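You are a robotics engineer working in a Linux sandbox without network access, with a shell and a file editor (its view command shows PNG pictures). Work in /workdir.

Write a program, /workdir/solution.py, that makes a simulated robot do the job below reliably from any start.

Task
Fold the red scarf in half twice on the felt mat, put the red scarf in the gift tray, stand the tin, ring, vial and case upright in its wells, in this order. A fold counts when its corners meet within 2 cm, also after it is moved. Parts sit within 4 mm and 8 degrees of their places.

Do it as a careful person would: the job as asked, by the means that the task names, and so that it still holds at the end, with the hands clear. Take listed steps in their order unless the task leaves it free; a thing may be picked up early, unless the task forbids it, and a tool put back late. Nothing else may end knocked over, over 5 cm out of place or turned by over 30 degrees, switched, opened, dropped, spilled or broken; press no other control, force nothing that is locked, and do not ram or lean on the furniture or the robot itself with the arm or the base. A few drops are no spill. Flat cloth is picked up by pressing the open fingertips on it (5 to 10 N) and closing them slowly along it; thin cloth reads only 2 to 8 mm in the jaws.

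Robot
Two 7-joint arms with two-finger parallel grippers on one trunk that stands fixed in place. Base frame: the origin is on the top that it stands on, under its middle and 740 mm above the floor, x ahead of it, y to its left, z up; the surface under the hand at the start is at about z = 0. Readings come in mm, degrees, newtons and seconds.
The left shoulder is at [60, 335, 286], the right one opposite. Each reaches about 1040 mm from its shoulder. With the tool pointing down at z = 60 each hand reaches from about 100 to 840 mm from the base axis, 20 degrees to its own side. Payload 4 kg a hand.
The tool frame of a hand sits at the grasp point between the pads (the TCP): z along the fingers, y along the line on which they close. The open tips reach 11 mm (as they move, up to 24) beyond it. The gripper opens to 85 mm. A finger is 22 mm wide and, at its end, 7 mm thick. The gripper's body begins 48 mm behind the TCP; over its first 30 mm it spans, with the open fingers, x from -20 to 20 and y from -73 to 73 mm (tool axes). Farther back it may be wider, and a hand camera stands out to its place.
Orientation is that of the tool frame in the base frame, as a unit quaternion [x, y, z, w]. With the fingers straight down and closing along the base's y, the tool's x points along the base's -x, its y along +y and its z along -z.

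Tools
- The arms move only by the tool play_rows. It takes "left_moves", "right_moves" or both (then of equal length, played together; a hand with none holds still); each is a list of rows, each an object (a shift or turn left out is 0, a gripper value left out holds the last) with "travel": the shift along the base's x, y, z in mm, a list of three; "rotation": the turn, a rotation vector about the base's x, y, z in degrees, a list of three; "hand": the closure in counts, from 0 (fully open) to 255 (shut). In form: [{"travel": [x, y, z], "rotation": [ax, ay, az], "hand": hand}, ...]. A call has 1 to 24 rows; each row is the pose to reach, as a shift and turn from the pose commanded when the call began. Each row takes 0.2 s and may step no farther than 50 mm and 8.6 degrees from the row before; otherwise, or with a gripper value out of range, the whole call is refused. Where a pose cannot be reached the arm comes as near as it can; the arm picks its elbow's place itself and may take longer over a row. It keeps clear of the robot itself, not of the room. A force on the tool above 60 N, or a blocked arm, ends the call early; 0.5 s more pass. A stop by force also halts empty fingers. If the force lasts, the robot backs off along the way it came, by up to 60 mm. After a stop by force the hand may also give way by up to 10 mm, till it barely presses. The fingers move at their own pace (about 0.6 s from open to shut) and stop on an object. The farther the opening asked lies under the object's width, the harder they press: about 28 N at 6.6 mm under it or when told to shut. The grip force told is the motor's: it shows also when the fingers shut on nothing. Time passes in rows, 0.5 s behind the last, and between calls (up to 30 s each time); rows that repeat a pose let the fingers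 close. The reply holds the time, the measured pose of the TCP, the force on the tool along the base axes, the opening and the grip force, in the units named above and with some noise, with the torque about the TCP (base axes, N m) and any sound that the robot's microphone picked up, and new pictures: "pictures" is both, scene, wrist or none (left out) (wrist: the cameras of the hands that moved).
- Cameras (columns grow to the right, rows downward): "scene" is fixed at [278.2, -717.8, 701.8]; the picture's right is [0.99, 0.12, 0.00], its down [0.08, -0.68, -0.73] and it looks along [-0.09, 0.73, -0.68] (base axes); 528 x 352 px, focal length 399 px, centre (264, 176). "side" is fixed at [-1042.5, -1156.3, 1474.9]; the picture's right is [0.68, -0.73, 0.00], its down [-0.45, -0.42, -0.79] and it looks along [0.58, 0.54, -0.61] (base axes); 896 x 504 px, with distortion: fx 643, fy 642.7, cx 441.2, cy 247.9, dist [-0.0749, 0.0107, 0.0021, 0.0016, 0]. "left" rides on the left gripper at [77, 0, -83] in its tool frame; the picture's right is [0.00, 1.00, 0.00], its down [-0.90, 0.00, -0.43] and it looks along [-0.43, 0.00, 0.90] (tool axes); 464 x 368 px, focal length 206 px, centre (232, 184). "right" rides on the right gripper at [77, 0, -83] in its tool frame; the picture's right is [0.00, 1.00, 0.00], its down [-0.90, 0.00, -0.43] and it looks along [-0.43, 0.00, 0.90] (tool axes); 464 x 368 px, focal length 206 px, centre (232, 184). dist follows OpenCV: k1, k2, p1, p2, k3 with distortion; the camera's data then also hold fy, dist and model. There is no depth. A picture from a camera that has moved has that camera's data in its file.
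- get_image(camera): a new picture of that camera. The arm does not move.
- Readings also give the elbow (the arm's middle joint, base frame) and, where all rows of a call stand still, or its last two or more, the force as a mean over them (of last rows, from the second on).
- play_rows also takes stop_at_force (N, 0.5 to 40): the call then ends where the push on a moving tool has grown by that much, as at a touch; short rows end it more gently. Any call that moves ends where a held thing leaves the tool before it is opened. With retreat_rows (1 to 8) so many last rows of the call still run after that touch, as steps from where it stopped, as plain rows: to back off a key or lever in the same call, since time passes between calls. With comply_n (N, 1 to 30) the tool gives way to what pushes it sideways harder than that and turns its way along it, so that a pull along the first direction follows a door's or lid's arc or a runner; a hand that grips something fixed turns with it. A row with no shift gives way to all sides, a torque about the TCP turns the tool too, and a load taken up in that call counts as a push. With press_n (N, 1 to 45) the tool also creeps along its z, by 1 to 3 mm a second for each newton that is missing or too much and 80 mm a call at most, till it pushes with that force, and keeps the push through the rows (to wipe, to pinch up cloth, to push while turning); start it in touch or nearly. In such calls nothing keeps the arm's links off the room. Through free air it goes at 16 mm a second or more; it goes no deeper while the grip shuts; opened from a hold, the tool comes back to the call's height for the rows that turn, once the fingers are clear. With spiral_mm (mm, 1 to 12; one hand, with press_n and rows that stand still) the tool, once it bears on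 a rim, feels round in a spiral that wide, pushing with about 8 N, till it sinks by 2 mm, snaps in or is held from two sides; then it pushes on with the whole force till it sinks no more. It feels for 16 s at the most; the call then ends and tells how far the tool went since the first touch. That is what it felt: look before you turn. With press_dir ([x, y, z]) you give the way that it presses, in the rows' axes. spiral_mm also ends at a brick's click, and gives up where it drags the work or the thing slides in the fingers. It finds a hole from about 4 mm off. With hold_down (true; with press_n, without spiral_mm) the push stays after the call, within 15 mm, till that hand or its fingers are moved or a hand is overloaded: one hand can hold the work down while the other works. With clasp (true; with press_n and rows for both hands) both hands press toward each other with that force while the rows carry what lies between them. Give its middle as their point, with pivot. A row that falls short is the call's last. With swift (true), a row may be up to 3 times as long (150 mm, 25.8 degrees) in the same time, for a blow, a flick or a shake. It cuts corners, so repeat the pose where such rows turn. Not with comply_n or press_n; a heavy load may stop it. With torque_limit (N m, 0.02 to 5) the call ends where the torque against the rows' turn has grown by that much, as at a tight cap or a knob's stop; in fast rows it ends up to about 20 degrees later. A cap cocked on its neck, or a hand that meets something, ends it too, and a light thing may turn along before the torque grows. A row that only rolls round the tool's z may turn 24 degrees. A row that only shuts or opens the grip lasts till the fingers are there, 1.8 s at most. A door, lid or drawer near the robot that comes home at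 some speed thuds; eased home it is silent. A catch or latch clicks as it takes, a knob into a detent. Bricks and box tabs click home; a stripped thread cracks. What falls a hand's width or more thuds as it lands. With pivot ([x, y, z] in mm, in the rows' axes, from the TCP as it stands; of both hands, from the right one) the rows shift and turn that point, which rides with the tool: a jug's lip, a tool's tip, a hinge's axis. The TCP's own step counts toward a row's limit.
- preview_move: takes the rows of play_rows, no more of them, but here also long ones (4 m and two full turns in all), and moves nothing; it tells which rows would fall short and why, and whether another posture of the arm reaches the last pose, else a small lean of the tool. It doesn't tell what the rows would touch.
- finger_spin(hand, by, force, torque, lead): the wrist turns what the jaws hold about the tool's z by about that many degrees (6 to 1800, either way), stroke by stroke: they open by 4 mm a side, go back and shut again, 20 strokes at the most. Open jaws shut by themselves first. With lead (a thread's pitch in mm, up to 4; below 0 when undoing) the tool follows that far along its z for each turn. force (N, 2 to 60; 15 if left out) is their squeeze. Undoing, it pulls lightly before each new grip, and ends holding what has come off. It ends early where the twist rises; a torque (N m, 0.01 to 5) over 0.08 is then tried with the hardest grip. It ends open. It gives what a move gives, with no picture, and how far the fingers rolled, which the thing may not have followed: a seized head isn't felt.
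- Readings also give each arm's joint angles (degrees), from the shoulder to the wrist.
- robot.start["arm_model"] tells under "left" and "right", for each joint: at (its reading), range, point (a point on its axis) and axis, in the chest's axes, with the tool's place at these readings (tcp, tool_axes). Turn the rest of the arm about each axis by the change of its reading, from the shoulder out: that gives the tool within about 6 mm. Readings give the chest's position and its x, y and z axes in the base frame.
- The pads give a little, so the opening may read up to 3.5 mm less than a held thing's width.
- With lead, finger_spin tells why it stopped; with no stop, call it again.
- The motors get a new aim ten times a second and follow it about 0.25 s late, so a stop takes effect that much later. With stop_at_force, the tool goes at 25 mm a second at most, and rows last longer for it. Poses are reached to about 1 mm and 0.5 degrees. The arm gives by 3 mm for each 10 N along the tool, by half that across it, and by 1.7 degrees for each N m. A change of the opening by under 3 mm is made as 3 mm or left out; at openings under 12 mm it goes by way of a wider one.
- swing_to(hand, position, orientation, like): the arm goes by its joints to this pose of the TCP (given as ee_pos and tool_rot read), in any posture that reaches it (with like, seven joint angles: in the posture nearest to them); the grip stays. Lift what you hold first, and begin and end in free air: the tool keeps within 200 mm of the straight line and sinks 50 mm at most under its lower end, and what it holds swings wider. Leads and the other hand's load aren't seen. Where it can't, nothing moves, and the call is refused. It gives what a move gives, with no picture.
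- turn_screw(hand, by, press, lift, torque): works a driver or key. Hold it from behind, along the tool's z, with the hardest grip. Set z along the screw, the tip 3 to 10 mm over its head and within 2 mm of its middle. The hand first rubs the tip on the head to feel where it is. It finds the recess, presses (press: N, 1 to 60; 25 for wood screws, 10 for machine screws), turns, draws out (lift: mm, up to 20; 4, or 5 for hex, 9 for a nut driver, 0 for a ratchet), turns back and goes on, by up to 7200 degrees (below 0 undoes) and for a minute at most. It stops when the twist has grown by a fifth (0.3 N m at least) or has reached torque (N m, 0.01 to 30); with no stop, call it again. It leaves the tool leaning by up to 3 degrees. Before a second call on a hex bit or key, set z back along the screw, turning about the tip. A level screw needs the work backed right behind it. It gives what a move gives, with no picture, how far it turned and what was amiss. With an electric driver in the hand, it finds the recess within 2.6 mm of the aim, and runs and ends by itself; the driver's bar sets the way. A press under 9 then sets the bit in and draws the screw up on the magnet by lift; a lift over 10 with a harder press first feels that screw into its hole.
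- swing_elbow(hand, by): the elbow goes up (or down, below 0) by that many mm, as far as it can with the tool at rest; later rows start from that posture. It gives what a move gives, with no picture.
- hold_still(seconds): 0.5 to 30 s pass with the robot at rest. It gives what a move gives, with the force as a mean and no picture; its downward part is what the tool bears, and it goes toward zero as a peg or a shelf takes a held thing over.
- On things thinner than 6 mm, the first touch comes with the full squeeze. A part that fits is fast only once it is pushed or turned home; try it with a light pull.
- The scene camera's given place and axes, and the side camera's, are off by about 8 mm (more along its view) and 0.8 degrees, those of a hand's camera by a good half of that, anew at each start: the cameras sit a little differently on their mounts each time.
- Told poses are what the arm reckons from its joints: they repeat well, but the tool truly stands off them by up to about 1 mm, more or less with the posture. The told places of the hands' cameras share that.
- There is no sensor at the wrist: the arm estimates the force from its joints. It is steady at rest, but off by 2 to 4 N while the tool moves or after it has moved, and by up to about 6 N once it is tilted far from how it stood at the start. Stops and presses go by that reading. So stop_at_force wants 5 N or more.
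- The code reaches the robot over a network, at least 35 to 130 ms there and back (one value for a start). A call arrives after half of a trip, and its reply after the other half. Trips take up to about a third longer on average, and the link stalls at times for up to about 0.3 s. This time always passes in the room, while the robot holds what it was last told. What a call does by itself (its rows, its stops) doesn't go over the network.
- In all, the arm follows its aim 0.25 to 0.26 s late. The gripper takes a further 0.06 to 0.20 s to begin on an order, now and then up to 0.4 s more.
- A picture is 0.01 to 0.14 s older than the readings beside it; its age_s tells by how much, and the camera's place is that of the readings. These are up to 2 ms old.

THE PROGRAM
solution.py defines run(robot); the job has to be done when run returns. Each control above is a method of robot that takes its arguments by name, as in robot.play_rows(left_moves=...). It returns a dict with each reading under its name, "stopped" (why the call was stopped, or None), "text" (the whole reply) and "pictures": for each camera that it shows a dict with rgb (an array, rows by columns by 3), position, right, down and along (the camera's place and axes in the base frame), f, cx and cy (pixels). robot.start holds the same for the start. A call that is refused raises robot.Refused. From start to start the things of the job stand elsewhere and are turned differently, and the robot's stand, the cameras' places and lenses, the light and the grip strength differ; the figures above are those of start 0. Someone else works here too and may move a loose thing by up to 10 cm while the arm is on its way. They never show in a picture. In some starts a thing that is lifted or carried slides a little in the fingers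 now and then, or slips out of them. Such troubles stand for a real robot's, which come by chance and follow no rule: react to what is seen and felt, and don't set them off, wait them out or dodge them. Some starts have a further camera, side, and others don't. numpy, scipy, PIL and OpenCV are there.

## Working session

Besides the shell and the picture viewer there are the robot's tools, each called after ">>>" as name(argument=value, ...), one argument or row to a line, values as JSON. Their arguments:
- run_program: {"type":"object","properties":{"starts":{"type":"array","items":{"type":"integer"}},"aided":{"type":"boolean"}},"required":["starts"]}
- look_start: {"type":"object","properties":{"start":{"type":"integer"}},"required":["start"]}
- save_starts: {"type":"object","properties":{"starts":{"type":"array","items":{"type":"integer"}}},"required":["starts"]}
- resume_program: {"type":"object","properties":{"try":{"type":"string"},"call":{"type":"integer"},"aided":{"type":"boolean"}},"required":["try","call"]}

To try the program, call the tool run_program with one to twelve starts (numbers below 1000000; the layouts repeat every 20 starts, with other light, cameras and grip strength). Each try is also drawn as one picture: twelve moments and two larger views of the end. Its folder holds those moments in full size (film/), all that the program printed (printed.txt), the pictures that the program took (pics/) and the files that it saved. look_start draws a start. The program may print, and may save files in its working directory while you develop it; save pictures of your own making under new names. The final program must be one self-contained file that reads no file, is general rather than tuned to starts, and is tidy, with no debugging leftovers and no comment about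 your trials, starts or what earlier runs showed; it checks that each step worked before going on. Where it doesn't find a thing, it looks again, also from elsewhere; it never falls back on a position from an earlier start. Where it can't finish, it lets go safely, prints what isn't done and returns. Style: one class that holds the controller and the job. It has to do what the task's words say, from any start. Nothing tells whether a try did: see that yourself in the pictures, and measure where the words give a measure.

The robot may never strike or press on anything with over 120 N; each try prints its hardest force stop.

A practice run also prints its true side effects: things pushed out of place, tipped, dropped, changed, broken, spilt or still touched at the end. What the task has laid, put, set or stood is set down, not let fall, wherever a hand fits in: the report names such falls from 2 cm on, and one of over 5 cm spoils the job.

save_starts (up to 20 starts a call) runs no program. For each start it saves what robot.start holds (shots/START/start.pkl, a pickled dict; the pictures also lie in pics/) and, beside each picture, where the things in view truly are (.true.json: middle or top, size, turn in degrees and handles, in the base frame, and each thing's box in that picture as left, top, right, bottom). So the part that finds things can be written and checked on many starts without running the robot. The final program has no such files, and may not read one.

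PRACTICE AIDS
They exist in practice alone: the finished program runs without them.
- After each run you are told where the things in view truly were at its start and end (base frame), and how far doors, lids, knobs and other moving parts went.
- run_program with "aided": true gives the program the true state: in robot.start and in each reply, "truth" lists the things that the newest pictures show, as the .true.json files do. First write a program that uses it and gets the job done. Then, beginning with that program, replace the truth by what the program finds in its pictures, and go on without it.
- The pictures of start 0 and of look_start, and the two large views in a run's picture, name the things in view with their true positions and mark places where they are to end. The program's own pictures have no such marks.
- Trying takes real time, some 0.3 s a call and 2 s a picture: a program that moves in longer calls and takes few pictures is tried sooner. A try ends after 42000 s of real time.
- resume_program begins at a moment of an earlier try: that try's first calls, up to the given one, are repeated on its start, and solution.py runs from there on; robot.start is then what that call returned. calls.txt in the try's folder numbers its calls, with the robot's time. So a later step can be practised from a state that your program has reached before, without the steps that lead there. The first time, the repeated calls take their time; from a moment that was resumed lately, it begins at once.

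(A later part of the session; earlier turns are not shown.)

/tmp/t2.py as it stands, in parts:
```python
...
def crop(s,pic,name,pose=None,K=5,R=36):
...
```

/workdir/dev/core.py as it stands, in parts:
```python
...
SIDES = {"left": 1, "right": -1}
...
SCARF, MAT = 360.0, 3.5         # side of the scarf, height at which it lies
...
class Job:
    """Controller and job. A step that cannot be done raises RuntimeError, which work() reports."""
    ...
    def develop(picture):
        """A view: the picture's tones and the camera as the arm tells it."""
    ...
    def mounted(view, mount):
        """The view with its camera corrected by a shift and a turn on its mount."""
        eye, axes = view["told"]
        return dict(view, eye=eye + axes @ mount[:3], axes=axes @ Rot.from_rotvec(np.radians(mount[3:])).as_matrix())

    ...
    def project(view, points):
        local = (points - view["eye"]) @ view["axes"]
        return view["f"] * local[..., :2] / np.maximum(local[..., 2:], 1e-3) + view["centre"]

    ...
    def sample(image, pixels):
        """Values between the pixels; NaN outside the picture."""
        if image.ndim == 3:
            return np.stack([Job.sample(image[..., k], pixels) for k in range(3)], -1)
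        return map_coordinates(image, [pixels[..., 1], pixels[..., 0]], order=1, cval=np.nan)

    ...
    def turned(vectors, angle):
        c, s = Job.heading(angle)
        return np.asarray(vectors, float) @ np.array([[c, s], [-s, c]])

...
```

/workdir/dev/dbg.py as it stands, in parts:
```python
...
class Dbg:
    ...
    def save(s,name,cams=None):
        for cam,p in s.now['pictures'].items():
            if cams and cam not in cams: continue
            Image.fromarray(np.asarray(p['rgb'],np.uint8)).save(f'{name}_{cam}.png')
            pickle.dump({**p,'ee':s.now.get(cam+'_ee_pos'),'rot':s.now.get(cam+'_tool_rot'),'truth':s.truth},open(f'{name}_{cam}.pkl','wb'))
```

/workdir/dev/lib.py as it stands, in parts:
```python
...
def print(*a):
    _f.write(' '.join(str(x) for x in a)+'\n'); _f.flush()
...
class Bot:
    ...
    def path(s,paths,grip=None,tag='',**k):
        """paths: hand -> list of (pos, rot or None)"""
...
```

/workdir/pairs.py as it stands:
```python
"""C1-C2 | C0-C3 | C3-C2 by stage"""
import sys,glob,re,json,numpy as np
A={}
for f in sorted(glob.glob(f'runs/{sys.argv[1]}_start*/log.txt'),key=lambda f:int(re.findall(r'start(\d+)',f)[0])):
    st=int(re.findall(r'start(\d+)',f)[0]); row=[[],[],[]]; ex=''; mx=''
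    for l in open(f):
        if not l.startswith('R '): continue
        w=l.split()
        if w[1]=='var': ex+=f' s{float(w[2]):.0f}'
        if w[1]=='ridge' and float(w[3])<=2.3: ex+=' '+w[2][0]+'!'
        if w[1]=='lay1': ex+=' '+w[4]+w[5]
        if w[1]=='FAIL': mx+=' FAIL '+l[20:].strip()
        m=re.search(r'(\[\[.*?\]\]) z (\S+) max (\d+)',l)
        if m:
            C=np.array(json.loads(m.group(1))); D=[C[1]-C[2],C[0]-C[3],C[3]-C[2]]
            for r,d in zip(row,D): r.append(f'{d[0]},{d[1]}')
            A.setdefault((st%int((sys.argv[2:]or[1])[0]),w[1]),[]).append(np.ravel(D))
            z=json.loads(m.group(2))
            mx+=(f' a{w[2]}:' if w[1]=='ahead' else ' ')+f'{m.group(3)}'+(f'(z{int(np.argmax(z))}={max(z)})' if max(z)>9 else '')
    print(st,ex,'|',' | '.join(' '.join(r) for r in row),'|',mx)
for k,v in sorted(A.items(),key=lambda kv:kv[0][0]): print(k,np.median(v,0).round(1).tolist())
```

```bash
cd /workdir; grep -n -A60 "R var" runs/227_start411/log.txt | sed -e 's/q\[[^]]*\]//g' | cut -c1-250; python3 pairs.py 227 2>&1 | tail -20; grep "R ridge\|R pinch\|R var" runs/227_start416/log.txt
```

```text
30:R var 17.5 16.9
31-[28 pinch ] r4 t=65.3 l[400.4,218.1,27.8] F[2,1,2] w30.5 g0  r[400.0,-111.9,27.3] F[1,0,2] w31.7 g0  S[[229,238,3],[219,-122,3],[579,-125,3],[573,235,3]] top3 op1.0
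32-[29 pinch ] r6 t=67.2 l[402.0,218.2,27.0] F[-2,1,24] w33.1 g4  r[400.6,-111.6,26.9] F[-2,-3,26] w33.1 g3  S[[233,239,3],[219,-120,3],[579,-124,3],[573,236,3]] top3 op1.0
33-[30 squeeze ] r5 t=68.5 l[400.9,217.4,28.5] F[-4,1,25] w14.4 g6  r[400.5,-110.2,28.2] F[-3,-1,24] w6.7 g6  S[[237,237,3],[232,-123,3],[568,-126,3],[565,234,3]] top18 op0.95
34-[31 pinch ] r5 t=69.6 l[400.5,217.5,28.6] F[-1,-1,8] w12.5 g2  r[400.9,-110.4,28.2] F[1,1,6] w14.9 g0  S[[238,238,3],[231,-122,3],[571,-124,3],[563,236,3]] top18 op0.96
35-[32 ridge ] r3 t=70.3 l[400.5,217.5,28.6] F[-1,-1,8] w12.5 g1 
36-R ridge left 2.3 12.5
37-[33 ridge ] r3 t=71.2 r[400.9,-110.4,28.2] F[1,1,6] w14.9 g0 
38-R ridge right 5.9 14.9
39-[34 pinch ] r5 t=72.5 l[399.9,218.7,30.6] F[0,0,-1] w14.9 g0  r[399.7,-112.2,29.8] F[-1,-1,1] w14.9 g0  S[[237,238,3],[228,-122,3],[571,-124,3],[563,236,3]] top19 op0.96 stopped in row 3 (left hand): the held thing left the tool; the commanded pos
40-[35 pinch ] r5 t=73.6 l[400.4,218.1,28.8] F[0,-1,9] w14.9 g0  r[399.9,-111.9,28.3] F[-2,-2,8] w14.9 g0  S[[238,238,3],[228,-122,3],[571,-124,3],[563,236,3]] top18 op0.96
41-[36 squeeze ] r7 t=75.3 l[400.7,218.3,28.6] F[0,1,7] w3.1 g0  r[400.1,-111.5,28.2] F[-1,-2,8] w3.1 g0  S[[245,239,3],[235,-121,3],[565,-124,3],[556,236,3]] top16 op0.92
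42-[37 shut ] r4 t=76.2 l[400.8,218.1,28.4] F[0,0,9] w0.0 g17  r[399.8,-111.5,28.1] F[-1,-2,8] w1.7 g20  S[[247,239,3],[235,-121,3],[565,-123,3],[554,237,3]] top16 op0.91
43-[38 pinch ] r3 t=77.0 l[399.8,218.6,45.2] F[1,0,-1] w0.0 g17  S[[245,239,3],[235,-121,3],[565,-124,3],[555,236,3]] top18 op0.92
44-[39 pinch ] r6 t=78.4 l[401.2,217.6,27.8] F[2,1,3] w31.7 g0  S[[238,236,3],[235,-124,3],[565,-123,3],[552,237,3]] top18 op0.92
45-[40 pinch ] r8 t=80.3 l[401.3,217.6,27.5] F[-2,3,25] w32.9 g3 
46-[41 squeeze ] r6 t=81.6 l[401.4,216.9,28.5] F[-4,0,24] w6.5 g1  S[[243,237,3],[235,-123,3],[564,-119,3],[538,240,3]] top19 op0.9
47-[42 pinch ] r5 t=82.8 l[402.0,216.7,28.5] F[2,0,8] w13.2 g0  S[[243,237,3],[235,-123,3],[565,-120,3],[541,239,3]] top19 op0.9
48-[43 ridge ] r3 t=83.5 l[402.0,216.7,28.5] F[2,0,8] w13.2 g0 
49-R ridge left 9.4 13.2
50-[44 pinch ] r7 t=85.2 l[400.3,218.0,30.3] F[1,-1,-2] w13.2 g0  S[[241,237,3],[235,-123,3],[564,-120,3],[542,239,3]] top20 op0.91 stopped in row 4 (left hand): the held thing left the tool; the commanded pose is now the measured one
51-[45 pinch ] r5 t=86.3 l[400.7,217.7,28.5] F[-1,1,9] w13.2 g0 
52-[46 squeeze ] r5 t=87.3 l[401.2,217.4,28.4] F[0,0,6] w3.6 g1  S[[244,237,3],[235,-123,3],[564,-119,3],[537,240,3]] top19 op0.9
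53-[47 shut ] r6 t=88.4 l[400.9,217.2,28.1] F[-1,2,8] w0.0 g17  S[[247,238,3],[235,-122,3],[564,-117,3],[532,242,3]] top20 op0.89
54-[48 pinch ] r4 t=89.2 l[399.8,217.2,45.2] F[1,1,-1] w0.0 g17  S[[244,238,3],[235,-122,3],[564,-117,3],[535,241,3]] top21 op0.89
55-[49 pinch ] r7 t=90.5 l[400.8,218.1,27.7] F[0,0,3] w31.9 g0  S[[243,238,3],[235,-122,3],[564,-118,3],[535,241,3]] top21 op0.89
56-[50 pinch ] r9 t=92.3 l[401.3,218.2,27.4] F[-3,2,25] w33.1 g5 
57-[51 squeeze ] r6 t=93.6 l[403.4,216.8,28.5] F[0,2,22] w6.5 g5  S[[260,244,3],[235,-116,3],[564,-116,3],[524,242,3]] top18 op0.86
58-[52 pinch ] r8 t=95.2 l[402.0,217.3,28.3] F[1,0,9] w15.1 g0  S[[256,243,3],[235,-116,3],[564,-115,3],[524,243,3]] top19 op0.86
59-[53 ridge ] r4 t=96.0 l[402.0,217.3,28.3] F[1,0,9] w15.1 g0 
60-R ridge left 8.7 15.1
61-[54 pinch ] r7 t=97.3 l[400.1,218.1,29.3] F[2,0,-1] w14.9 g0  S[[252,241,3],[235,-118,3],[564,-116,3],[526,242,3]] top19 op0.87 stopped in row 4 (left hand): the held thing left the tool; the commanded pose is now the measured one
62-[55 pinch ] r6 t=98.4 l[400.7,218.0,28.6] F[0,1,9] w14.9 g0  S[[252,242,3],[235,-118,3],[564,-116,3],[526,242,3]] top19 op0.87
63-[56 squeeze ] r9 t=100.1 l[401.2,217.6,28.5] F[0,-1,6] w3.1 g0  S[[260,244,3],[235,-115,3],[564,-113,3],[518,244,3]] top19 op0.85
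64-[57 shut ] r6 t=101.0 l[400.7,217.8,28.3] F[0,-1,7] w0.0 g17  S[[263,245,3],[235,-114,3],[564,-113,3],[516,244,3]] top19 op0.84
65-[58 pinch ] r4 t=101.8 l[400.6,218.1,44.7] F[2,0,-1] w0.0 g17  S[[260,244,3],[235,-115,3],[564,-114,3],[520,244,3]] top20 op0.85
66-[59 pinch ] r5 t=103.0 l[399.4,217.8,28.0] F[1,1,1] w31.9 g0  S[[260,244,3],[235,-115,3],[564,-114,3],[520,244,3]] top19 op0.85
67-[60 pinch ] r8 t=104.8 l[400.4,218.0,27.4] F[-3,3,27] w33.6 g5 
68-[61 squeeze ] r6 t=106.0 l[399.8,217.1,28.4] F[-3,0,24] w14.4 g6  S[[270,248,3],[236,-111,3],[564,-113,3],[512,243,3]] top21 op0.83
69-[62 pinch ] r6 t=107.2 l[399.9,217.2,28.5] F[1,-1,7] w12.0 g2  S[[272,248,3],[236,-110,3],[564,-112,3],[511,242,3]] top21 op0.82
70-[63 ridge ] r4 t=107.9 l[399.9,217.2,28.5] F[1,0,7] w12.0 g2  S[[272,248,3],[236,-110,3],[564,-112,3],[512,242,3]] top21 op0.82
71-R ridge left 13.7 12.0
72-[64 pinch ] r5 t=109.1 l[399.5,218.2,30.0] F[0,0,0] w15.6 g0  S[[271,248,3],[236,-110,3],[564,-113,3],[515,241,3]] top22 op0.83 stopped in row 4 (left hand): the held thing left the tool; the commanded pose is now the measured one
73-[65 pinch ] r5 t=110.3 l[399.8,218.3,28.5] F[-2,0,10] w15.6 g1  S[[271,248,3],[236,-110,3],[564,-113,3],[514,241,3]] top22 op0.83
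74-[66 squeeze ] r8 t=111.9 l[400.4,217.9,28.4] F[1,0,8] w3.1 g0  S[[280,251,3],[236,-107,3],[564,-111,3],[508,242,3]] top22 op0.8
75-[67 shut ] r6 t=112.9 l[400.6,218.1,28.3] F[2,-1,6] w0.0 g17  S[[281,251,3],[236,-106,3],[564,-110,3],[506,242,3]] top22 op0.8
76-[68 pinch ] r4 t=113.6 l[399.4,218.5,45.1] F[0,1,-2] w0.0 g17  S[[278,250,3],[236,-108,3],[564,-111,3],[509,242,3]] top22 op0.81
77-R FAIL RuntimeError: the fingers get no hold of the scarf
78-[69 let_go ] r4 t=114.6 l[399.6,218.5,45.0] F[0,1,-2] w24.7 g0 
79-[70 let_go ] r6 t=115.9 l[399.0,218.2,200.8] F[1,1,-1] w24.7 g0 
80-[71 let_go ] r3 t=116.7 r[399.8,-111.6,29.6] F[-1,-1,0] w1.7 g21  S[[278,250,3],[236,-107,3],[564,-111,3],[509,242,3]] top23 op0.81
81-[72 let_go ] r5 t=117.8 r[399.8,-111.6,29.6] F[-1,-1,0] w26.9 g0  S[[278,250,3],[235,-107,3],[565,-111,3],[509,242,3]] top23 op0.81
82-[73 let_go ] r5 t=119.3 r[399.9,-111.4,200.6] F[-1,-2,0] w26.9 g0  S[[278,250,3],[235,-107,3],[565,-111,3],[509,242,3]] top24 op0.81
410  s21 [-3,-1][-12,-1] | -6,0 -7,2 -6,1 -6,0 -7,5 0,6 0,6 | 10,1 10,2 11,2 6,0 0,0 7,0 7,0 | 2,7 -7,2 -5,2 -4,0 0,0 -7,0 -7,0 |  a8:20 a1:10 12 8 12(z3=58) 9 9
411  s18 l! |  |  |  |  FAIL the fingers get no hold of the scarf
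413  s24 [-3,4][2,3] | 2,4 2,4 2,4 3,4 1,6 6,8 6,8 | -1,-5 -1,-4 3,-2 2,0 0,-1 5,-2 5,-1 | 11,8 5,4 6,4 6,2 1,7 0,3 0,3 |  a6:14 a1:6 9 8 8(z0=53) 10 10
414  s27 [-2,2][1,2] | 1,3 2,4 2,4 2,4 -6,9 5,10 4,10 | -6,-10 -6,-9 0,-7 2,-5 2,1 4,-4 4,-3 | 11,3 6,0 7,0 10,1 10,3 4,0 4,0 |  a2:12 a-2:13 12 12 18(z2=54) 16(z0=10) 15(z0=10)
416  s18 r! r! [-5,1][-6,1] | -2,3 -2,3 -2,3 -2,3 -2,6 7,12 8,10 | 1,-3 1,-3 3,-2 2,-1 1,-6 4,0 4,-1 | 19,18 5,6 5,6 0,5 -1,8 2,6 2,5 |  a13:26 a2:8 10 5 12(z0=73) 13 13
418  s24 [-1,-1][-11,0] | -6,0 -6,0 -6,0 -6,0 -4,2 -3,3 -3,2 | -2,-5 -1,-4 3,-2 2,-2 2,-2 4,0 4,-1 | 16,10 8,6 8,5 10,7 13,8 9,6 9,6 |  a7:23 a2:15 17 19 20(z1=55) 16 16
421  s29 [-1,2][-2,2] | 0,3 2,5 2,5 4,5 -12,10 7,8 7,8 | 0,-3 -2,-3 4,-1 3,-1 11,-3 4,-1 4,-1 | 18,18 4,5 2,4 2,4 18,4 2,4 3,4 |  a16:25 a1:6 7 6 43(z0=66) 11 11
438  s33 [-2,-2][-15,-1] | -11,-2 -10,-1 -8,1 -8,0 -2,3 -4,3 -4,3 | 10,5 11,3 13,6 7,0 2,2 11,4 10,4 | 5,12 -9,1 -5,2 -4,4 4,2 -6,2 -5,2 |  a15:32 a3:13 17 12 9(z3=50) 12 11
441  s28 [1,-1][-9,-1] | -6,2 -4,1 -6,2 -1,4 -12,7 8,9 8,9 | 3,2 4,0 6,2 0,0 1,-6 -1,-4 0,-4 | 14,18 0,6 0,6 -1,6 -2,8 0,10 0,10 |  a16:29 a4:9 13 7 22(z0=80) 12 12
461  s26 [0,0][-4,1] | 0,3 2,4 2,4 4,4 0,6 8,8 7,8 | 4,0 5,0 6,0 4,-2 13,-10 3,0 4,0 | 10,8 8,6 10,6 12,9 7,14 5,4 4,4 |  a8:16 a2:14 17 17 21(z0=59) 12 11
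1038  s30 [0,-2][-14,-2] | -9,-1 -8,-2 -8,-1 -7,1 -3,0 -4,3 -4,3 | 6,-1 6,-2 7,0 0,-5 0,-3 4,-4 4,-4 | 9,13 -1,6 -3,4 -4,4 -2,2 -8,2 -8,2 |  a11:27 a3:14 13 7 9(z0=60) 8 8
1041  s23 [-7,6][4,5] | 4,7 4,7 4,7 2,6 -8,10 10,10 11,10 | 3,-4 3,-4 4,-4 2,-5 -2,-6 0,-7 0,-6 | 5,9 0,5 0,5 2,5 4,6 2,6 2,6 |  a5:10 a2:8 8 7 19(z0=65) 14 15
(0, 'ahead') [-2.0, 3.0, 3.0, -3.0, 5.5, 6.0]
(0, 'flip') [-2.0, 3.0, 4.0, -1.0, 2.0, 4.0]
(0, 'lifted') [-1.0, 4.0, 2.0, -1.0, 2.0, 4.0]
(0, 'hung') [-4.0, 6.0, 1.0, -3.0, 4.0, 6.0]
(0, 'laid') [6.0, 8.0, 4.0, -1.0, 2.0, 4.0]
(0, 'tray') [6.0, 8.0, 4.0, -1.0, 2.0, 4.0]
R var 17.6 18.3
R ridge left 8.3 14.9
R ridge right 0.5 14.9
R ridge right 1.4 14.9
R pinch [1.7, 1.7] g [21.8, 21.9]
```

```bash
cd /workdir && P=runs/227_start411; python3 - <<'E'
from PIL import Image
import glob
fs=sorted(glob.glob('runs/227_start411/v*ridge*.png'))+sorted(glob.glob('runs/227_start413/v*ridge*.png'))[:1]
W=Image.new('RGB',(3*520,2*440))
for k,f in enumerate(fs):
    W.paste(Image.open(f).crop((167,150,297,260)).resize((520,440),Image.LANCZOS),(520*(k%3),440*(k//3)))
W.save('t1.png'); print(fs)
E
grep -l "left the tool" runs/22[0-7]_start*/log.txt | while read f; do echo $f $(grep "left the tool" $f | sed -e 's/^\[\([0-9]* [a-z_]*\).*stopped in \(row [0-9]* ([a-z]*\).*/\1 \2;/'); done
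```

```text
['runs/227_start411/v032_ridge_left.png', 'runs/227_start411/v033_ridge_right.png', 'runs/227_start411/v043_ridge_left.png', 'runs/227_start411/v053_ridge_left.png', 'runs/227_start411/v063_ridge_left.png', 'runs/227_start413/v033_ridge_left.png']
runs/220_start1020/log.txt 35 pinch row 6 (left;
runs/220_start1023/log.txt 35 pinch row 4 (left;
runs/220_start1026/log.txt 36 pinch row 3 (left;
runs/220_start1028/log.txt 35 pinch row 4 (left;
runs/220_start1029/log.txt 35 pinch row 3 (right;
runs/220_start1031/log.txt 36 pinch row 4 (right;
runs/220_start329/log.txt 36 pinch row 5 (left; 54 pinch row 5 (right;
runs/220_start332/log.txt 36 pinch row 4 (right;
runs/220_start335/log.txt 35 pinch row 3 (left;
runs/220_start338/log.txt 36 pinch row 4 (left;
runs/220_start339/log.txt 36 pinch row 3 (left;
runs/220_start349/log.txt 36 pinch row 3 (right;
runs/221_start1020/log.txt 35 pinch row 4 (left;
runs/221_start258/log.txt 35 pinch row 5 (left;
runs/221_start259/log.txt 35 pinch row 3 (left;
runs/221_start322/log.txt 35 pinch row 3 (left;
runs/221_start323/log.txt 35 pinch row 4 (left;
runs/221_start324/log.txt 35 pinch row 4 (left;
runs/221_start326/log.txt 35 pinch row 4 (left;
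runs/221_start327/log.txt 35 pinch row 4 (left;
runs/221_start328/log.txt 35 pinch row 3 (left;
runs/221_start329/log.txt 36 pinch row 4 (left;
runs/221_start349/log.txt 36 pinch row 4 (left; 47 pinch row 4 (right;
runs/221_start369/log.txt 35 pinch row 4 (right;
runs/222_start380/log.txt 35 pinch row 4 (left;
runs/222_start381/log.txt 36 pinch row 5 (left;
runs/222_start382/log.txt 36 pinch row 4 (left;
runs/222_start383/log.txt 36 pinch row 8 (left;
runs/222_start384/log.txt 35 pinch row 3 (left;
runs/222_start385/log.txt 36 pinch row 4 (left;
runs/222_start386/log.txt 36 pinch row 5 (left;
runs/222_start387/log.txt 36 pinch row 3 (left;
runs/222_start388/log.txt 36 pinch row 4 (left;
runs/222_start389/log.txt 36 pinch row 3 (right;
runs/222_start390/log.txt 35 pinch row 5 (left;
runs/222_start391/log.txt 35 pinch row 4 (left;
runs/223_start322/log.txt 35 pinch row 4 (left;
runs/223_start323/log.txt 35 pinch row 4 (left;
runs/223_start324/log.txt 35 pinch row 4 (left;
runs/223_start338/log.txt 36 pinch row 4 (left;
runs/223_start382/log.txt 36 pinch row 4 (left;
runs/223_start383/log.txt 36 pinch row 3 (left;
runs/223_start384/log.txt 35 pinch row 4 (right;
runs/223_start385/log.txt 36 pinch row 5 (left;
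runs/223_start387/log.txt 36 pinch row 5 (left;
runs/223_start390/log.txt 35 pinch row 3 (left;
runs/223_start391/log.txt 35 pinch row 4 (left;
runs/224_start322/log.txt 35 pinch row 3 (left;
runs/224_start323/log.txt 35 pinch row 4 (left;
runs/224_start324/log.txt 35 pinch row 3 (left;
runs/224_start329/log.txt 36 pinch row 4 (right;
runs/224_start338/log.txt 36 pinch row 5 (left;
runs/224_start382/log.txt 36 pinch row 4 (left;
runs/224_start383/log.txt 36 pinch row 4 (left;
runs/224_start384/log.txt 35 pinch row 3 (left;
runs/224_start385/log.txt 36 pinch row 4 (left;
runs/224_start387/log.txt 36 pinch row 6 (left;
runs/224_start390/log.txt 35 pinch row 4 (left;
runs/224_start391/log.txt 35 pinch row 4 (left;
runs/225_start392/log.txt 36 pinch row 4 (left;
runs/225_start393/log.txt 36 pinch row 3 (right;
runs/225_start394/log.txt 36 pinch row 3 (right;
runs/225_start395/log.txt 36 pinch row 3 (left;
runs/225_start396/log.txt 36 pinch row 5 (left;
runs/225_start397/log.txt 36 pinch row 4 (left;
runs/225_start398/log.txt 36 pinch row 6 (left;
runs/225_start399/log.txt 36 pinch row 5 (right;
runs/225_start400/log.txt 36 pinch row 7 (left;
runs/225_start404/log.txt 36 pinch row 3 (left;
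runs/225_start406/log.txt 38 pinch row 3 (left;
runs/225_start409/log.txt 36 pinch row 3 (right;
runs/227_start1038/log.txt 36 pinch row 4 (left;
runs/227_start1041/log.txt 36 pinch row 4 (left;
runs/227_start410/log.txt 36 pinch row 4 (left;
runs/227_start411/log.txt 34 pinch row 3 (left; 44 pinch row 4 (left; 54 pinch row 4 (left; 64 pinch row 4 (left;
runs/227_start413/log.txt 35 pinch row 4 (left;
runs/227_start414/log.txt 35 pinch row 3 (left;
runs/227_start416/log.txt 35 pinch row 4 (left; 46 pinch row 8 (right;
runs/227_start418/log.txt 36 pinch row 4 (left;
runs/227_start421/log.txt 36 pinch row 5 (left;
runs/227_start438/log.txt 36 pinch row 4 (left;
runs/227_start461/log.txt 36 pinch row 4 (left;
```

View /workdir/t1.png

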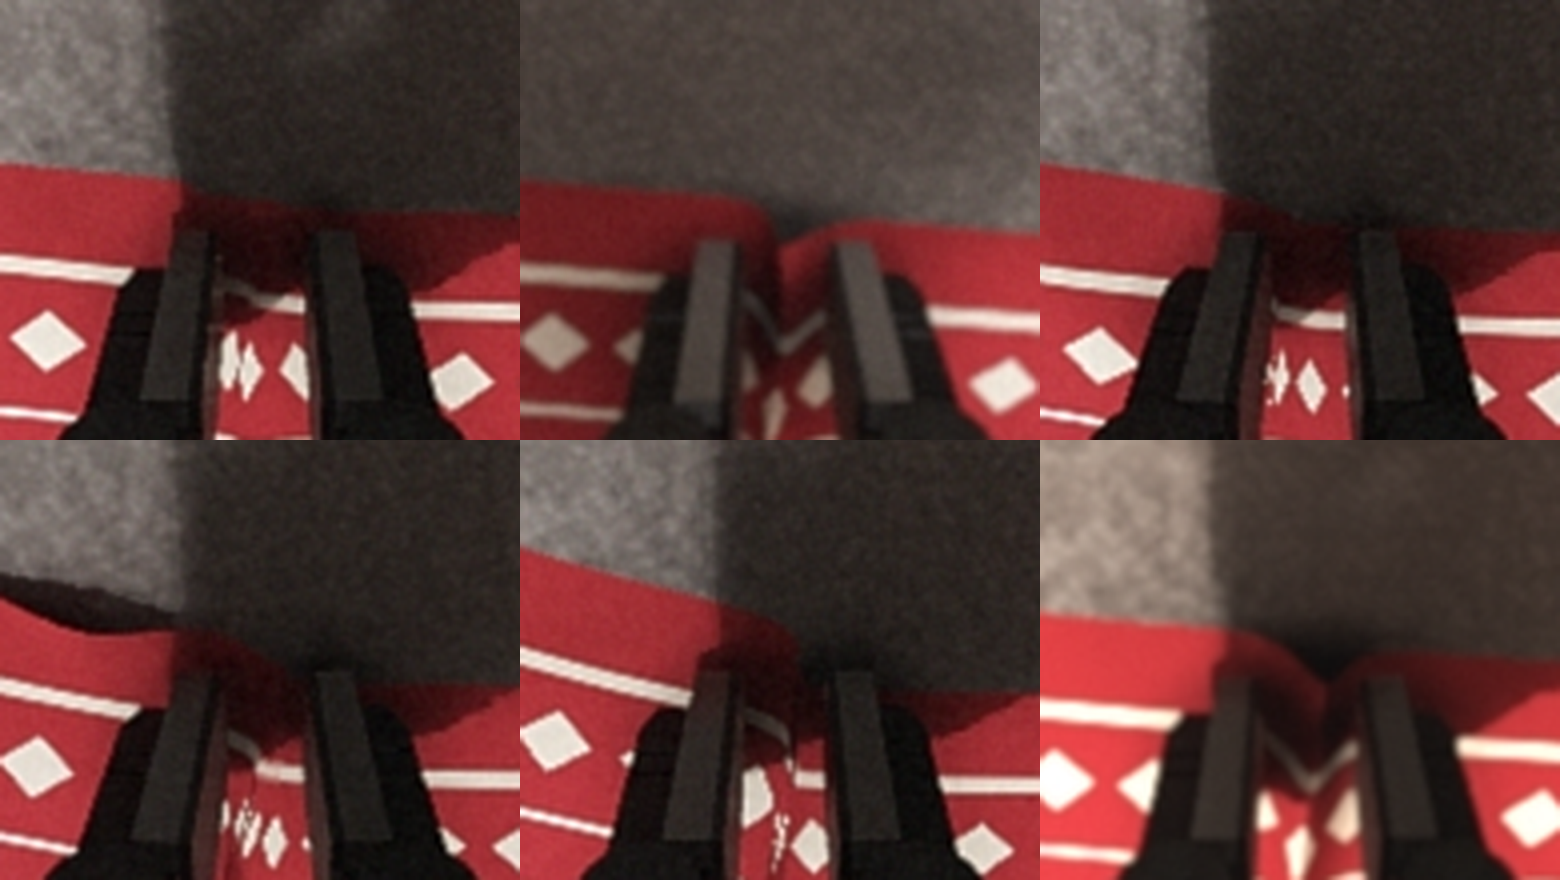

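```bash
cd /workdir && cat > ct.py <<'E'
import re,glob,sys,json,numpy as np
rows=[]
for f in sorted(sum([glob.glob(f'runs/{r}_start*/log.txt') for r in sys.argv[1:]],[])):
    L=open(f).read().split('\n')
    i=[k for k,l in enumerate(L) if l.startswith('R ridge')]
    if len(i)!=2: continue
    def q(l): return [json.loads(x)[6] for x in re.findall(r'q(\[[^]]*\])',l)]
    b=[l for l in L[:i[0]] if ' pinch ]' in l][-1]; a=L[i[1]+2]
    sq=[l for l in L[:i[0]] if ' squeeze ]' in l][-1]
    lay=[l for l in L if l.startswith('R lay1')]
    if not lay: continue
    v=[json.loads(x) for x in re.findall(r'\[[^]]*\]',lay[0])]
    d=np.array(q(a))-q(b)
    st=float([l for l in L if l.startswith('R var')][0].split()[2])
    rd=[float(L[k].split()[3]) for k in i]; w=[float(x) for x in re.findall(r' w([\d.]+)',sq)]
    rows.append([*d,*v[1],*v[2],st,*rd,*w]); print(f.split('/')[1],d,v[0],v[1],v[2],st,rd,w)
R=np.array(rows,float); np.set_printoptions(precision=2,suppress=True,linewidth=150); print(np.corrcoef(R.T)[2:6])
E
python3 ct.py 220 221 222 225 227 | sort -k2,2 | cut -c1-130
```

```text
 [ 0.2  -0.22 -0.58  1.    0.84  0.96 -0.26  0.11 -0.03 -0.1  -0.04]
[[ 0.23 -0.19  1.   -0.58 -0.28 -0.57  0.04  0.19  0.16  0.29 -0.06]
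 [ 0.24 -0.27 -0.57  0.96  0.84  1.   -0.26  0.18 -0.04 -0.04 -0.02]]
 [ 0.28 -0.26 -0.28  0.84  1.    0.84 -0.27  0.1   0.08  0.04  0.03]
220_start1020 [ 14 -17] [156, 156, 153, 156] [0, 1] [3, 3] 19.3 [8.6, 5.2] [16.7, 16.5]
220_start1023 [ 6 -7] [156, 160, 158, 158] [-2, 5] [2, 5] 16.8 [9.4, 5.3] [16.0, 14.0]
220_start1026 [ 3 -2] [162, 162, 164, 164] [-2, 1] [-2, 1] 34.3 [4.7, 5.7] [16.7, 16.7]
220_start1028 [ 4 -5] [157, 161, 163, 162] [-5, 3] [-2, 3] 25.2 [3.9, 4.2] [15.8, 16.9]
220_start1029 [ 3 -3] [159, 162, 163, 161] [-2, 2] [-1, 2] 23.8 [5.7, 5.7] [27.3, 16.8]
220_start1031 [ 4 -3] [162, 163, 165, 162] [0, 1] [-2, 2] 33.5 [8.1, 6.5] [17.2, 16.4]
220_start332 [ 4 -3] [156, 161, 162, 160] [-4, 3] [-1, 3] 18.3 [5.8, 6.8] [6.1, 15.1]
220_start335 [ 3 -2] [162, 159, 160, 164] [-2, 2] [-1, 2] 20.7 [7.2, 4.4] [17.2, 16.0]
220_start338 [ 4 -4] [161, 145, 158, 164] [-3, -2] [-13, 0] 29.1 [5.9, 5.3] [15.5, 16.5]
220_start339 [ 3 -3] [162, 162, 163, 163] [-1, 1] [-1, 1] 26.7 [6.5, 7.7] [16.7, 16.7]
220_start349 [ 3 -2] [161, 152, 163, 163] [-2, -2] [-11, -1] 33.1 [5.8, 5.1] [16.5, 16.8]
221_start1020 [ 5 -6] [159, 160, 160, 162] [-3, 4] [0, 5] 19.3 [8.8, 5.6] [17.6, 15.9]
221_start258 [ 11 -13] [159, 158, 156, 158] [1, 0] [2, 2] 17.6 [6.7, 6.2] [15.2, 12.9]
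221_start259 [ 4 -2] [162, 161, 162, 163] [-1, 1] [-1, 1] 30.9 [5.7, 5.4] [16.8, 16.5]
221_start322 [ 3 -3] [148, 162, 161, 158] [-10, 6] [1, 6] 29.7 [6.0, 5.3] [15.5, 16.6]
221_start323 [ 4 -5] [157, 148, 156, 160] [-3, 2] [-8, 2] 31.6 [5.4, 5.2] [6.4, 16.0]
221_start324 [ 4 -3] [161, 147, 157, 163] [-2, -1] [-10, -1] 19.0 [4.4, 6.6] [15.2, 15.6]
221_start326 [ 4 -3] [161, 160, 163, 163] [-2, 1] [-3, 1] 35.6 [5.2, 5.8] [15.7, 17.1]
221_start327 [ 4 -5] [162, 161, 163, 162] [0, 0] [-2, 1] 16.6 [6.5, 4.7] [14.4, 14.4]
221_start328 [ 3 -3] [162, 160, 162, 163] [-1, 2] [-2, 2] 24.0 [6.6, 4.2] [17.3, 16.8]
221_start329 [ 4 -3] [158, 148, 160, 162] [-4, -1] [-12, -1] 17.0 [5.6, 2.8] [8.4, 14.3]
221_start369 [ 5 -4] [159, 159, 164, 162] [-3, 0] [-5, 1] 28.9 [6.3, 7.3] [16.8, 15.7]
222_start380 [ 6 -8] [160, 161, 160, 162] [-2, 3] [1, 3] 26.1 [8.4, 6.1] [14.1, 16.0]
222_start381 [ 10 -13] [155, 156, 154, 158] [-3, 4] [2, 3] 23.1 [8.7, 6.2] [14.8, 15.9]
222_start382 [ 4 -4] [163, 147, 160, 163] [0, -3] [-13, -2] 31.4 [7.0, 5.4] [15.6, 15.9]
222_start383 [ 16 -19] [155, 148, 149, 156] [-1, 4] [-1, 4] 22.2 [8.2, 4.8] [16.3, 6.5]
222_start384 [ 3 -3] [146, 162, 160, 155] [-9, 5] [2, 6] 32.1 [7.8, 5.1] [17.2, 16.9]
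222_start385 [ 4 -5] [164, 145, 156, 164] [0, -1] [-11, -1] 26.4 [6.9, 5.4] [16.4, 14.4]
222_start386 [ 9 -7] [160, 160, 163, 161] [-1, 0] [-3, 0] 28.0 [5.8, 5.5] [16.0, 14.1]
222_start387 [ 3 -3] [147, 159, 159, 155] [-8, 4] [0, 5] 16.3 [8.1, 2.8] [16.6, 15.5]
222_start388 [ 5 -5] [162, 162, 162, 163] [-1, 1] [0, 1] 23.4 [5.7, 5.2] [16.3, 16.3]
222_start389 [ 3 -1] [157, 162, 164, 159] [-2, 2] [-2, 2] 20.4 [4.5, 5.2] [6.4, 15.7]
222_start390 [ 11 -13] [155, 159, 155, 161] [-6, 4] [4, 6] 29.7 [6.4, 5.3] [17.2, 16.0]
222_start391 [ 4 -4] [157, 146, 157, 162] [-5, 0] [-11, 0] 32.3 [6.4, 5.5] [14.9, 15.5]
225_start392 [ 4 -4] [149, 163, 163, 158] [-9, 3] [0, 3] 24.2 [5.2, 4.9] [6.4, 14.8]
225_start393 [ 2 -3] [154, 160, 161, 161] [-7, 4] [-1, 4] 16.4 [6.1, 6.5] [15.8, 16.6]
225_start394 [ 4 -3] [163, 146, 159, 162] [1, -4] [-13, -4] 17.4 [6.4, 6.6] [16.4, 15.7]
225_start395 [ 3 -3] [160, 164, 161, 162] [-2, 4] [3, 4] 17.8 [6.6, 6.8] [14.4, 14.1]
225_start396 [ 11 -13] [157, 155, 157, 159] [-2, 2] [-2, 2] 23.8 [5.8, 3.8] [16.3, 6.7]
225_start397 [ 4 -4] [163, 145, 148, 161] [2, 0] [-3, 1] 28.4 [7.1, 4.6] [17.6, 16.0]
225_start398 [ 13 -14] [157, 154, 151, 159] [-2, 3] [3, 3] 29.6 [4.5, 4.3] [16.3, 15.9]
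225_start399 [ 7 -7] [158, 160, 161, 160] [-2, 0] [-1, 1] 21.7 [4.5, 5.3] [16.0, 17.2]
225_start400 [ 16 -18] [152, 160, 155, 154] [-2, 7] [5, 7] 17.6 [7.2, 6.0] [15.9, 14.7]
225_start404 [ 3 -3] [162, 147, 148, 164] [-2, 3] [-1, 2] 27.7 [5.4, 6.2] [16.6, 15.8]
225_start406 [ 4 -2] [162, 162, 164, 163] [-1, 0] [-2, 0] 31.3 [6.8, 7.2] [13.7, 14.0]
225_start409 [ 3 -2] [164, 147, 157, 165] [-1, -2] [-10, -2] 32.0 [7.2, 4.9] [14.0, 16.5]
227_start1038 [ 6 -7] [163, 146, 160, 163] [0, -2] [-14, -2] 30.4 [5.6, 5.3] [16.5, 16.8]
227_start1041 [ 6 -7] [156, 161, 157, 163] [-7, 6] [4, 5] 22.8 [3.8, 4.6] [7.6, 16.0]
227_start410 [ 4 -6] [161, 145, 157, 164] [-3, -1] [-12, -1] 21.3 [6.8, 3.8] [15.1, 6.5]
227_start413 [ 4 -3] [160, 163, 161, 163] [-3, 4] [2, 3] 24.2 [7.5, 5.4] [14.8, 16.3]
227_start414 [ 4 -2] [162, 162, 161, 164] [-2, 2] [1, 2] 26.8 [6.6, 6.1] [16.3, 16.7]
227_start418 [ 4 -4] [164, 146, 157, 165] [-1, -1] [-11, 0] 24.4 [7.4, 5.6] [14.9, 16.5]
227_start421 [ 10 -12] [161, 146, 148, 162] [-1, 2] [-2, 2] 28.7 [9.2, 6.3] [16.8, 17.2]
227_start438 [ 4 -5] [162, 146, 161, 164] [-2, -2] [-15, -1] 32.6 [7.6, 6.7] [16.0, 15.6]
227_start441 [ 16 -20] [157, 141, 150, 156] [1, -1] [-9, -1] 28.5 [6.3, 3.5] [17.6, 17.3]
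227_start461 [ 4 -4] [162, 147, 151, 162] [0, 0] [-4, 1] 26.5 [9.0, 4.6] [16.7, 16.5]
```

```bash
cd /workdir && cat > rg.py <<'E'
import re,glob,sys,json,pickle,numpy as np
from PIL import Image,ImageDraw
items=[]
for f in sorted(sum([glob.glob(f'runs/{r}_start*/log.txt') for r in range(213,228)],[])):
    L=open(f).read().split('\n')
    for k,l in enumerate(L):
        if l.startswith('R ridge'):
            n=int(re.match(r'\[(\d+)',L[k-1]).group(1)); side=l.split()[2]
            items.append((float(l.split()[3]),f[:-7]+f'v{n:03d}_ridge_{side}.png',float(l.split()[4])))
items.sort(); pickle.dump(items,open('ridges.pkl','wb'))
print(len(items),[i[0] for i in items[:50]])
W=Image.new('RGB',(8*195,5*180))
for k,(v,f,w) in enumerate(items[:40]):
    im=Image.open(f).crop((187,165,277,248)).resize((195,180),Image.LANCZOS); ImageDraw.Draw(im).text((2,2),f"{v} {f[5:].replace('_start',' ').replace('_ridge','')[:-4]}",fill=(255,255,0)); W.paste(im,(195*(k%8),180*(k//8)))
W.save('t1.png')
E
python3 rg.py
```

```text
319 [-0.3, 0.5, 0.5, 0.5, 0.5, 0.7, 0.7, 0.8, 0.9, 0.9, 1.4, 1.5, 1.6, 1.7, 1.9, 2.1, 2.1, 2.2, 2.3, 2.3, 2.5, 2.8, 2.8, 2.9, 3.0, 3.1, 3.1, 3.1, 3.2, 3.2, 3.2, 3.4, 3.5, 3.5, 3.7, 3.7, 3.7, 3.8, 3.8, 3.8, 3.8, 3.9, 3.9, 4.0, 4.0, 4.1, 4.1, 4.2, 4.2, 4.2]
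```

View /workdir/t1.png

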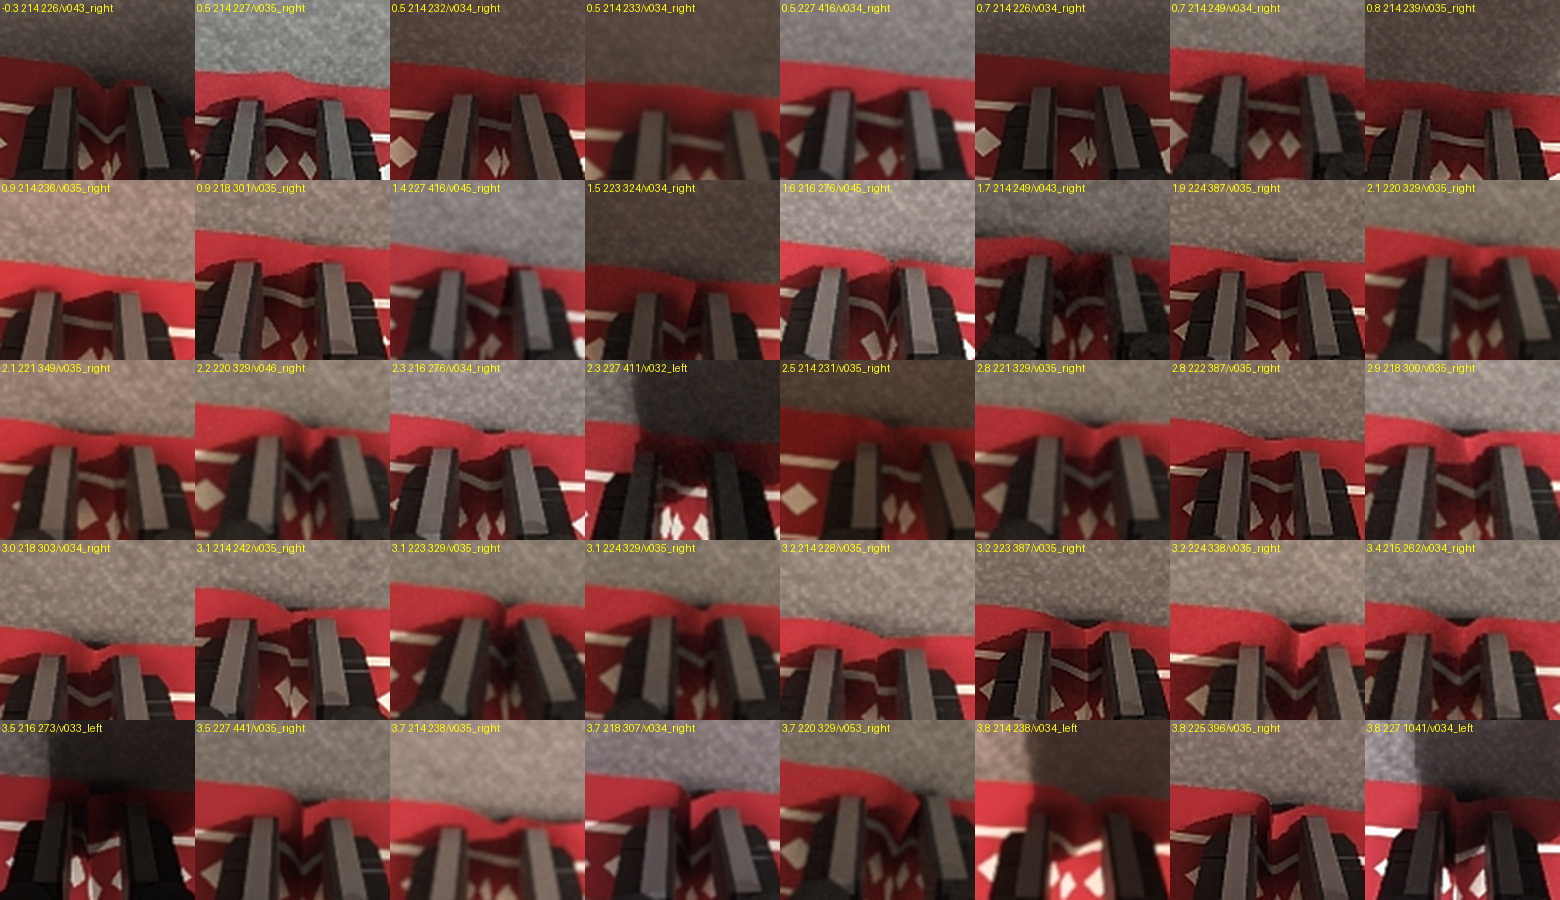

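```bash
cd /workdir && cat > rg2.py <<'E'
import sys,pickle,numpy as np
sys.path[:0]=['/workdir/dev']
from core import *
from PIL import Image
from scipy.ndimage import gaussian_filter
items=pickle.load(open('ridges.pkl','rb'))
def load(f):
    d=pickle.load(open(f[:-4]+'.pkl','rb')); d['rgb']=np.array(Image.open(f)); v=Job.develop(d); v['tones']-=d['cast']; return Job.mounted(v,d['mount']),d
def meas(f):
    v,d=load(f); side='left' if 'left' in f else 'right'
    along, out = np.meshgrid(np.arange(-36.0, 37.0), np.arange(-5.0, 40.0, 0.5), indexing="ij")
    points = np.array(d['ee'])[:2] + Job.turned(np.dstack([out, along]), 90*SIDES[side])
    tones = Job.sample(v["tones"], Job.project(v, np.dstack([points, np.full(out.shape, MAT)])))
    a=along[:,0]; b=np.abs(a)>20; res=[]; hems=[]
    red=gaussian_filter(np.nan_to_num(tones[...,1]),(0.7,1))
    felt=np.median(red[:,-16:],1,keepdims=True)
    for m in ((tones[..., 1] > 0.55) & (tones[..., 2] > -0.3), red>felt+0.3, red>felt+0.22):
        hem=np.where(m,out,-5.).max(1); hems.append(hem)
        res.append((np.polyval(np.polyfit(a[b], hem[b], 1), a) - hem)[np.abs(a) < 8].max())
    return res,hems,tones
if __name__=='__main__':
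    R=[(meas(f)[0],f) for _,f,_ in items]
    for k in (1,2):
        print(k); 
        for r,f in sorted(R,key=lambda r:r[0][k])[:32]: print(np.round(r,1),f[5:])
    for r,f in R:
        if '411' in f: print(np.round(r,1),f)
E
python3 rg2.py
```

```text
1
[-0.3 -0.2 -0.4] 214_start226/v043_ridge_right.png
[0.4 0.4 0.3] 227_start416/v034_ridge_right.png
[0.5 0.4 0.6] 214_start227/v035_ridge_right.png
[0.5 0.4 0.2] 214_start233/v034_ridge_right.png
[0.5 0.6 0.4] 214_start232/v034_ridge_right.png
[0.7 0.7 0.6] 214_start249/v034_ridge_right.png
[0.8 0.8 0.6] 214_start236/v035_ridge_right.png
[0.7 0.9 0.7] 214_start226/v034_ridge_right.png
[0.9 0.9 1. ] 218_start301/v035_ridge_right.png
[0.8 1.1 0.8] 214_start239/v035_ridge_right.png
[1.4 1.3 1.6] 227_start416/v045_ridge_right.png
[5.  1.4 1.2] 214_start226/v050_ridge_right.png
[1.7 1.6 1.4] 216_start276/v045_ridge_right.png
[1.7 1.7 1.8] 214_start249/v043_ridge_right.png
[1.9 1.7 2. ] 224_start387/v035_ridge_right.png
[1.5 1.8 1.5] 223_start324/v034_ridge_right.png
[2.1 2.1 2.3] 220_start329/v046_ridge_right.png
[2.1 2.1 2. ] 220_start329/v035_ridge_right.png
[2.1 2.1 1.9] 221_start349/v035_ridge_right.png
[2.2 2.1 2.3] 216_start276/v034_ridge_right.png
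[2.5 2.2 2.6] 214_start231/v035_ridge_right.png
[2.3 2.5 2.2] 227_start411/v032_ridge_left.png
[2.8 2.8 3. ] 221_start329/v035_ridge_right.png
[3.  2.9 3.1] 218_start303/v034_ridge_right.png
[5.6 3.  2.8] 214_start236/v044_ridge_right.png
[3.2 3.1 2.9] 223_start387/v035_ridge_right.png
[3.1 3.1 2.8] 223_start329/v035_ridge_right.png
[3.7 3.1 3. ] 220_start329/v053_ridge_right.png
[16.4  3.1  2.8] 218_start301/v046_ridge_right.png
[3.2 3.1 2.8] 214_start228/v035_ridge_right.png
[2.8 3.1 2.9] 222_start387/v035_ridge_right.png
[3.2 3.2 3.3] 224_start338/v035_ridge_right.png
2
[-0.3 -0.2 -0.4] 214_start226/v043_ridge_right.png
[0.5 0.4 0.2] 214_start233/v034_ridge_right.png
[0.4 0.4 0.3] 227_start416/v034_ridge_right.png
[0.5 0.6 0.4] 214_start232/v034_ridge_right.png
[0.7 0.7 0.6] 214_start249/v034_ridge_right.png
[0.8 0.8 0.6] 214_start236/v035_ridge_right.png
[0.5 0.4 0.6] 214_start227/v035_ridge_right.png
[0.7 0.9 0.7] 214_start226/v034_ridge_right.png
[0.8 1.1 0.8] 214_start239/v035_ridge_right.png
[0.9 0.9 1. ] 218_start301/v035_ridge_right.png
[5.  1.4 1.2] 214_start226/v050_ridge_right.png
[1.7 1.6 1.4] 216_start276/v045_ridge_right.png
[1.5 1.8 1.5] 223_start324/v034_ridge_right.png
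[1.4 1.3 1.6] 227_start416/v045_ridge_right.png
[1.7 1.7 1.8] 214_start249/v043_ridge_right.png
[2.1 2.1 1.9] 221_start349/v035_ridge_right.png
[2.1 2.1 2. ] 220_start329/v035_ridge_right.png
[1.9 1.7 2. ] 224_start387/v035_ridge_right.png
[2.3 2.5 2.2] 227_start411/v032_ridge_left.png
[2.1 2.1 2.3] 220_start329/v046_ridge_right.png
[2.2 2.1 2.3] 216_start276/v034_ridge_right.png
[2.5 2.2 2.6] 214_start231/v035_ridge_right.png
[5.6 3.  2.8] 214_start236/v044_ridge_right.png
[16.4  3.1  2.8] 218_start301/v046_ridge_right.png
[3.2 3.1 2.8] 214_start228/v035_ridge_right.png
[3.1 3.1 2.8] 223_start329/v035_ridge_right.png
[2.8 3.1 2.9] 222_start387/v035_ridge_right.png
[3.2 3.1 2.9] 223_start387/v035_ridge_right.png
[2.8 2.8 3. ] 221_start329/v035_ridge_right.png
[2.9 3.2 3. ] 218_start300/v035_ridge_right.png
[3.5 3.5 3. ] 216_start273/v033_ridge_left.png
[3.7 3.1 3. ] 220_start329/v053_ridge_right.png
[2.3 2.5 2.2] runs/227_start411/v032_ridge_left.png
[5.9 5.8 6.1] runs/227_start411/v033_ridge_right.png
[8.7 9.3 9.2] runs/227_start411/v053_ridge_left.png
[9.5 9.7 9. ] runs/227_start411/v043_ridge_left.png
[13.8 13.5 12.7] runs/227_start411/v063_ridge_left.png
```

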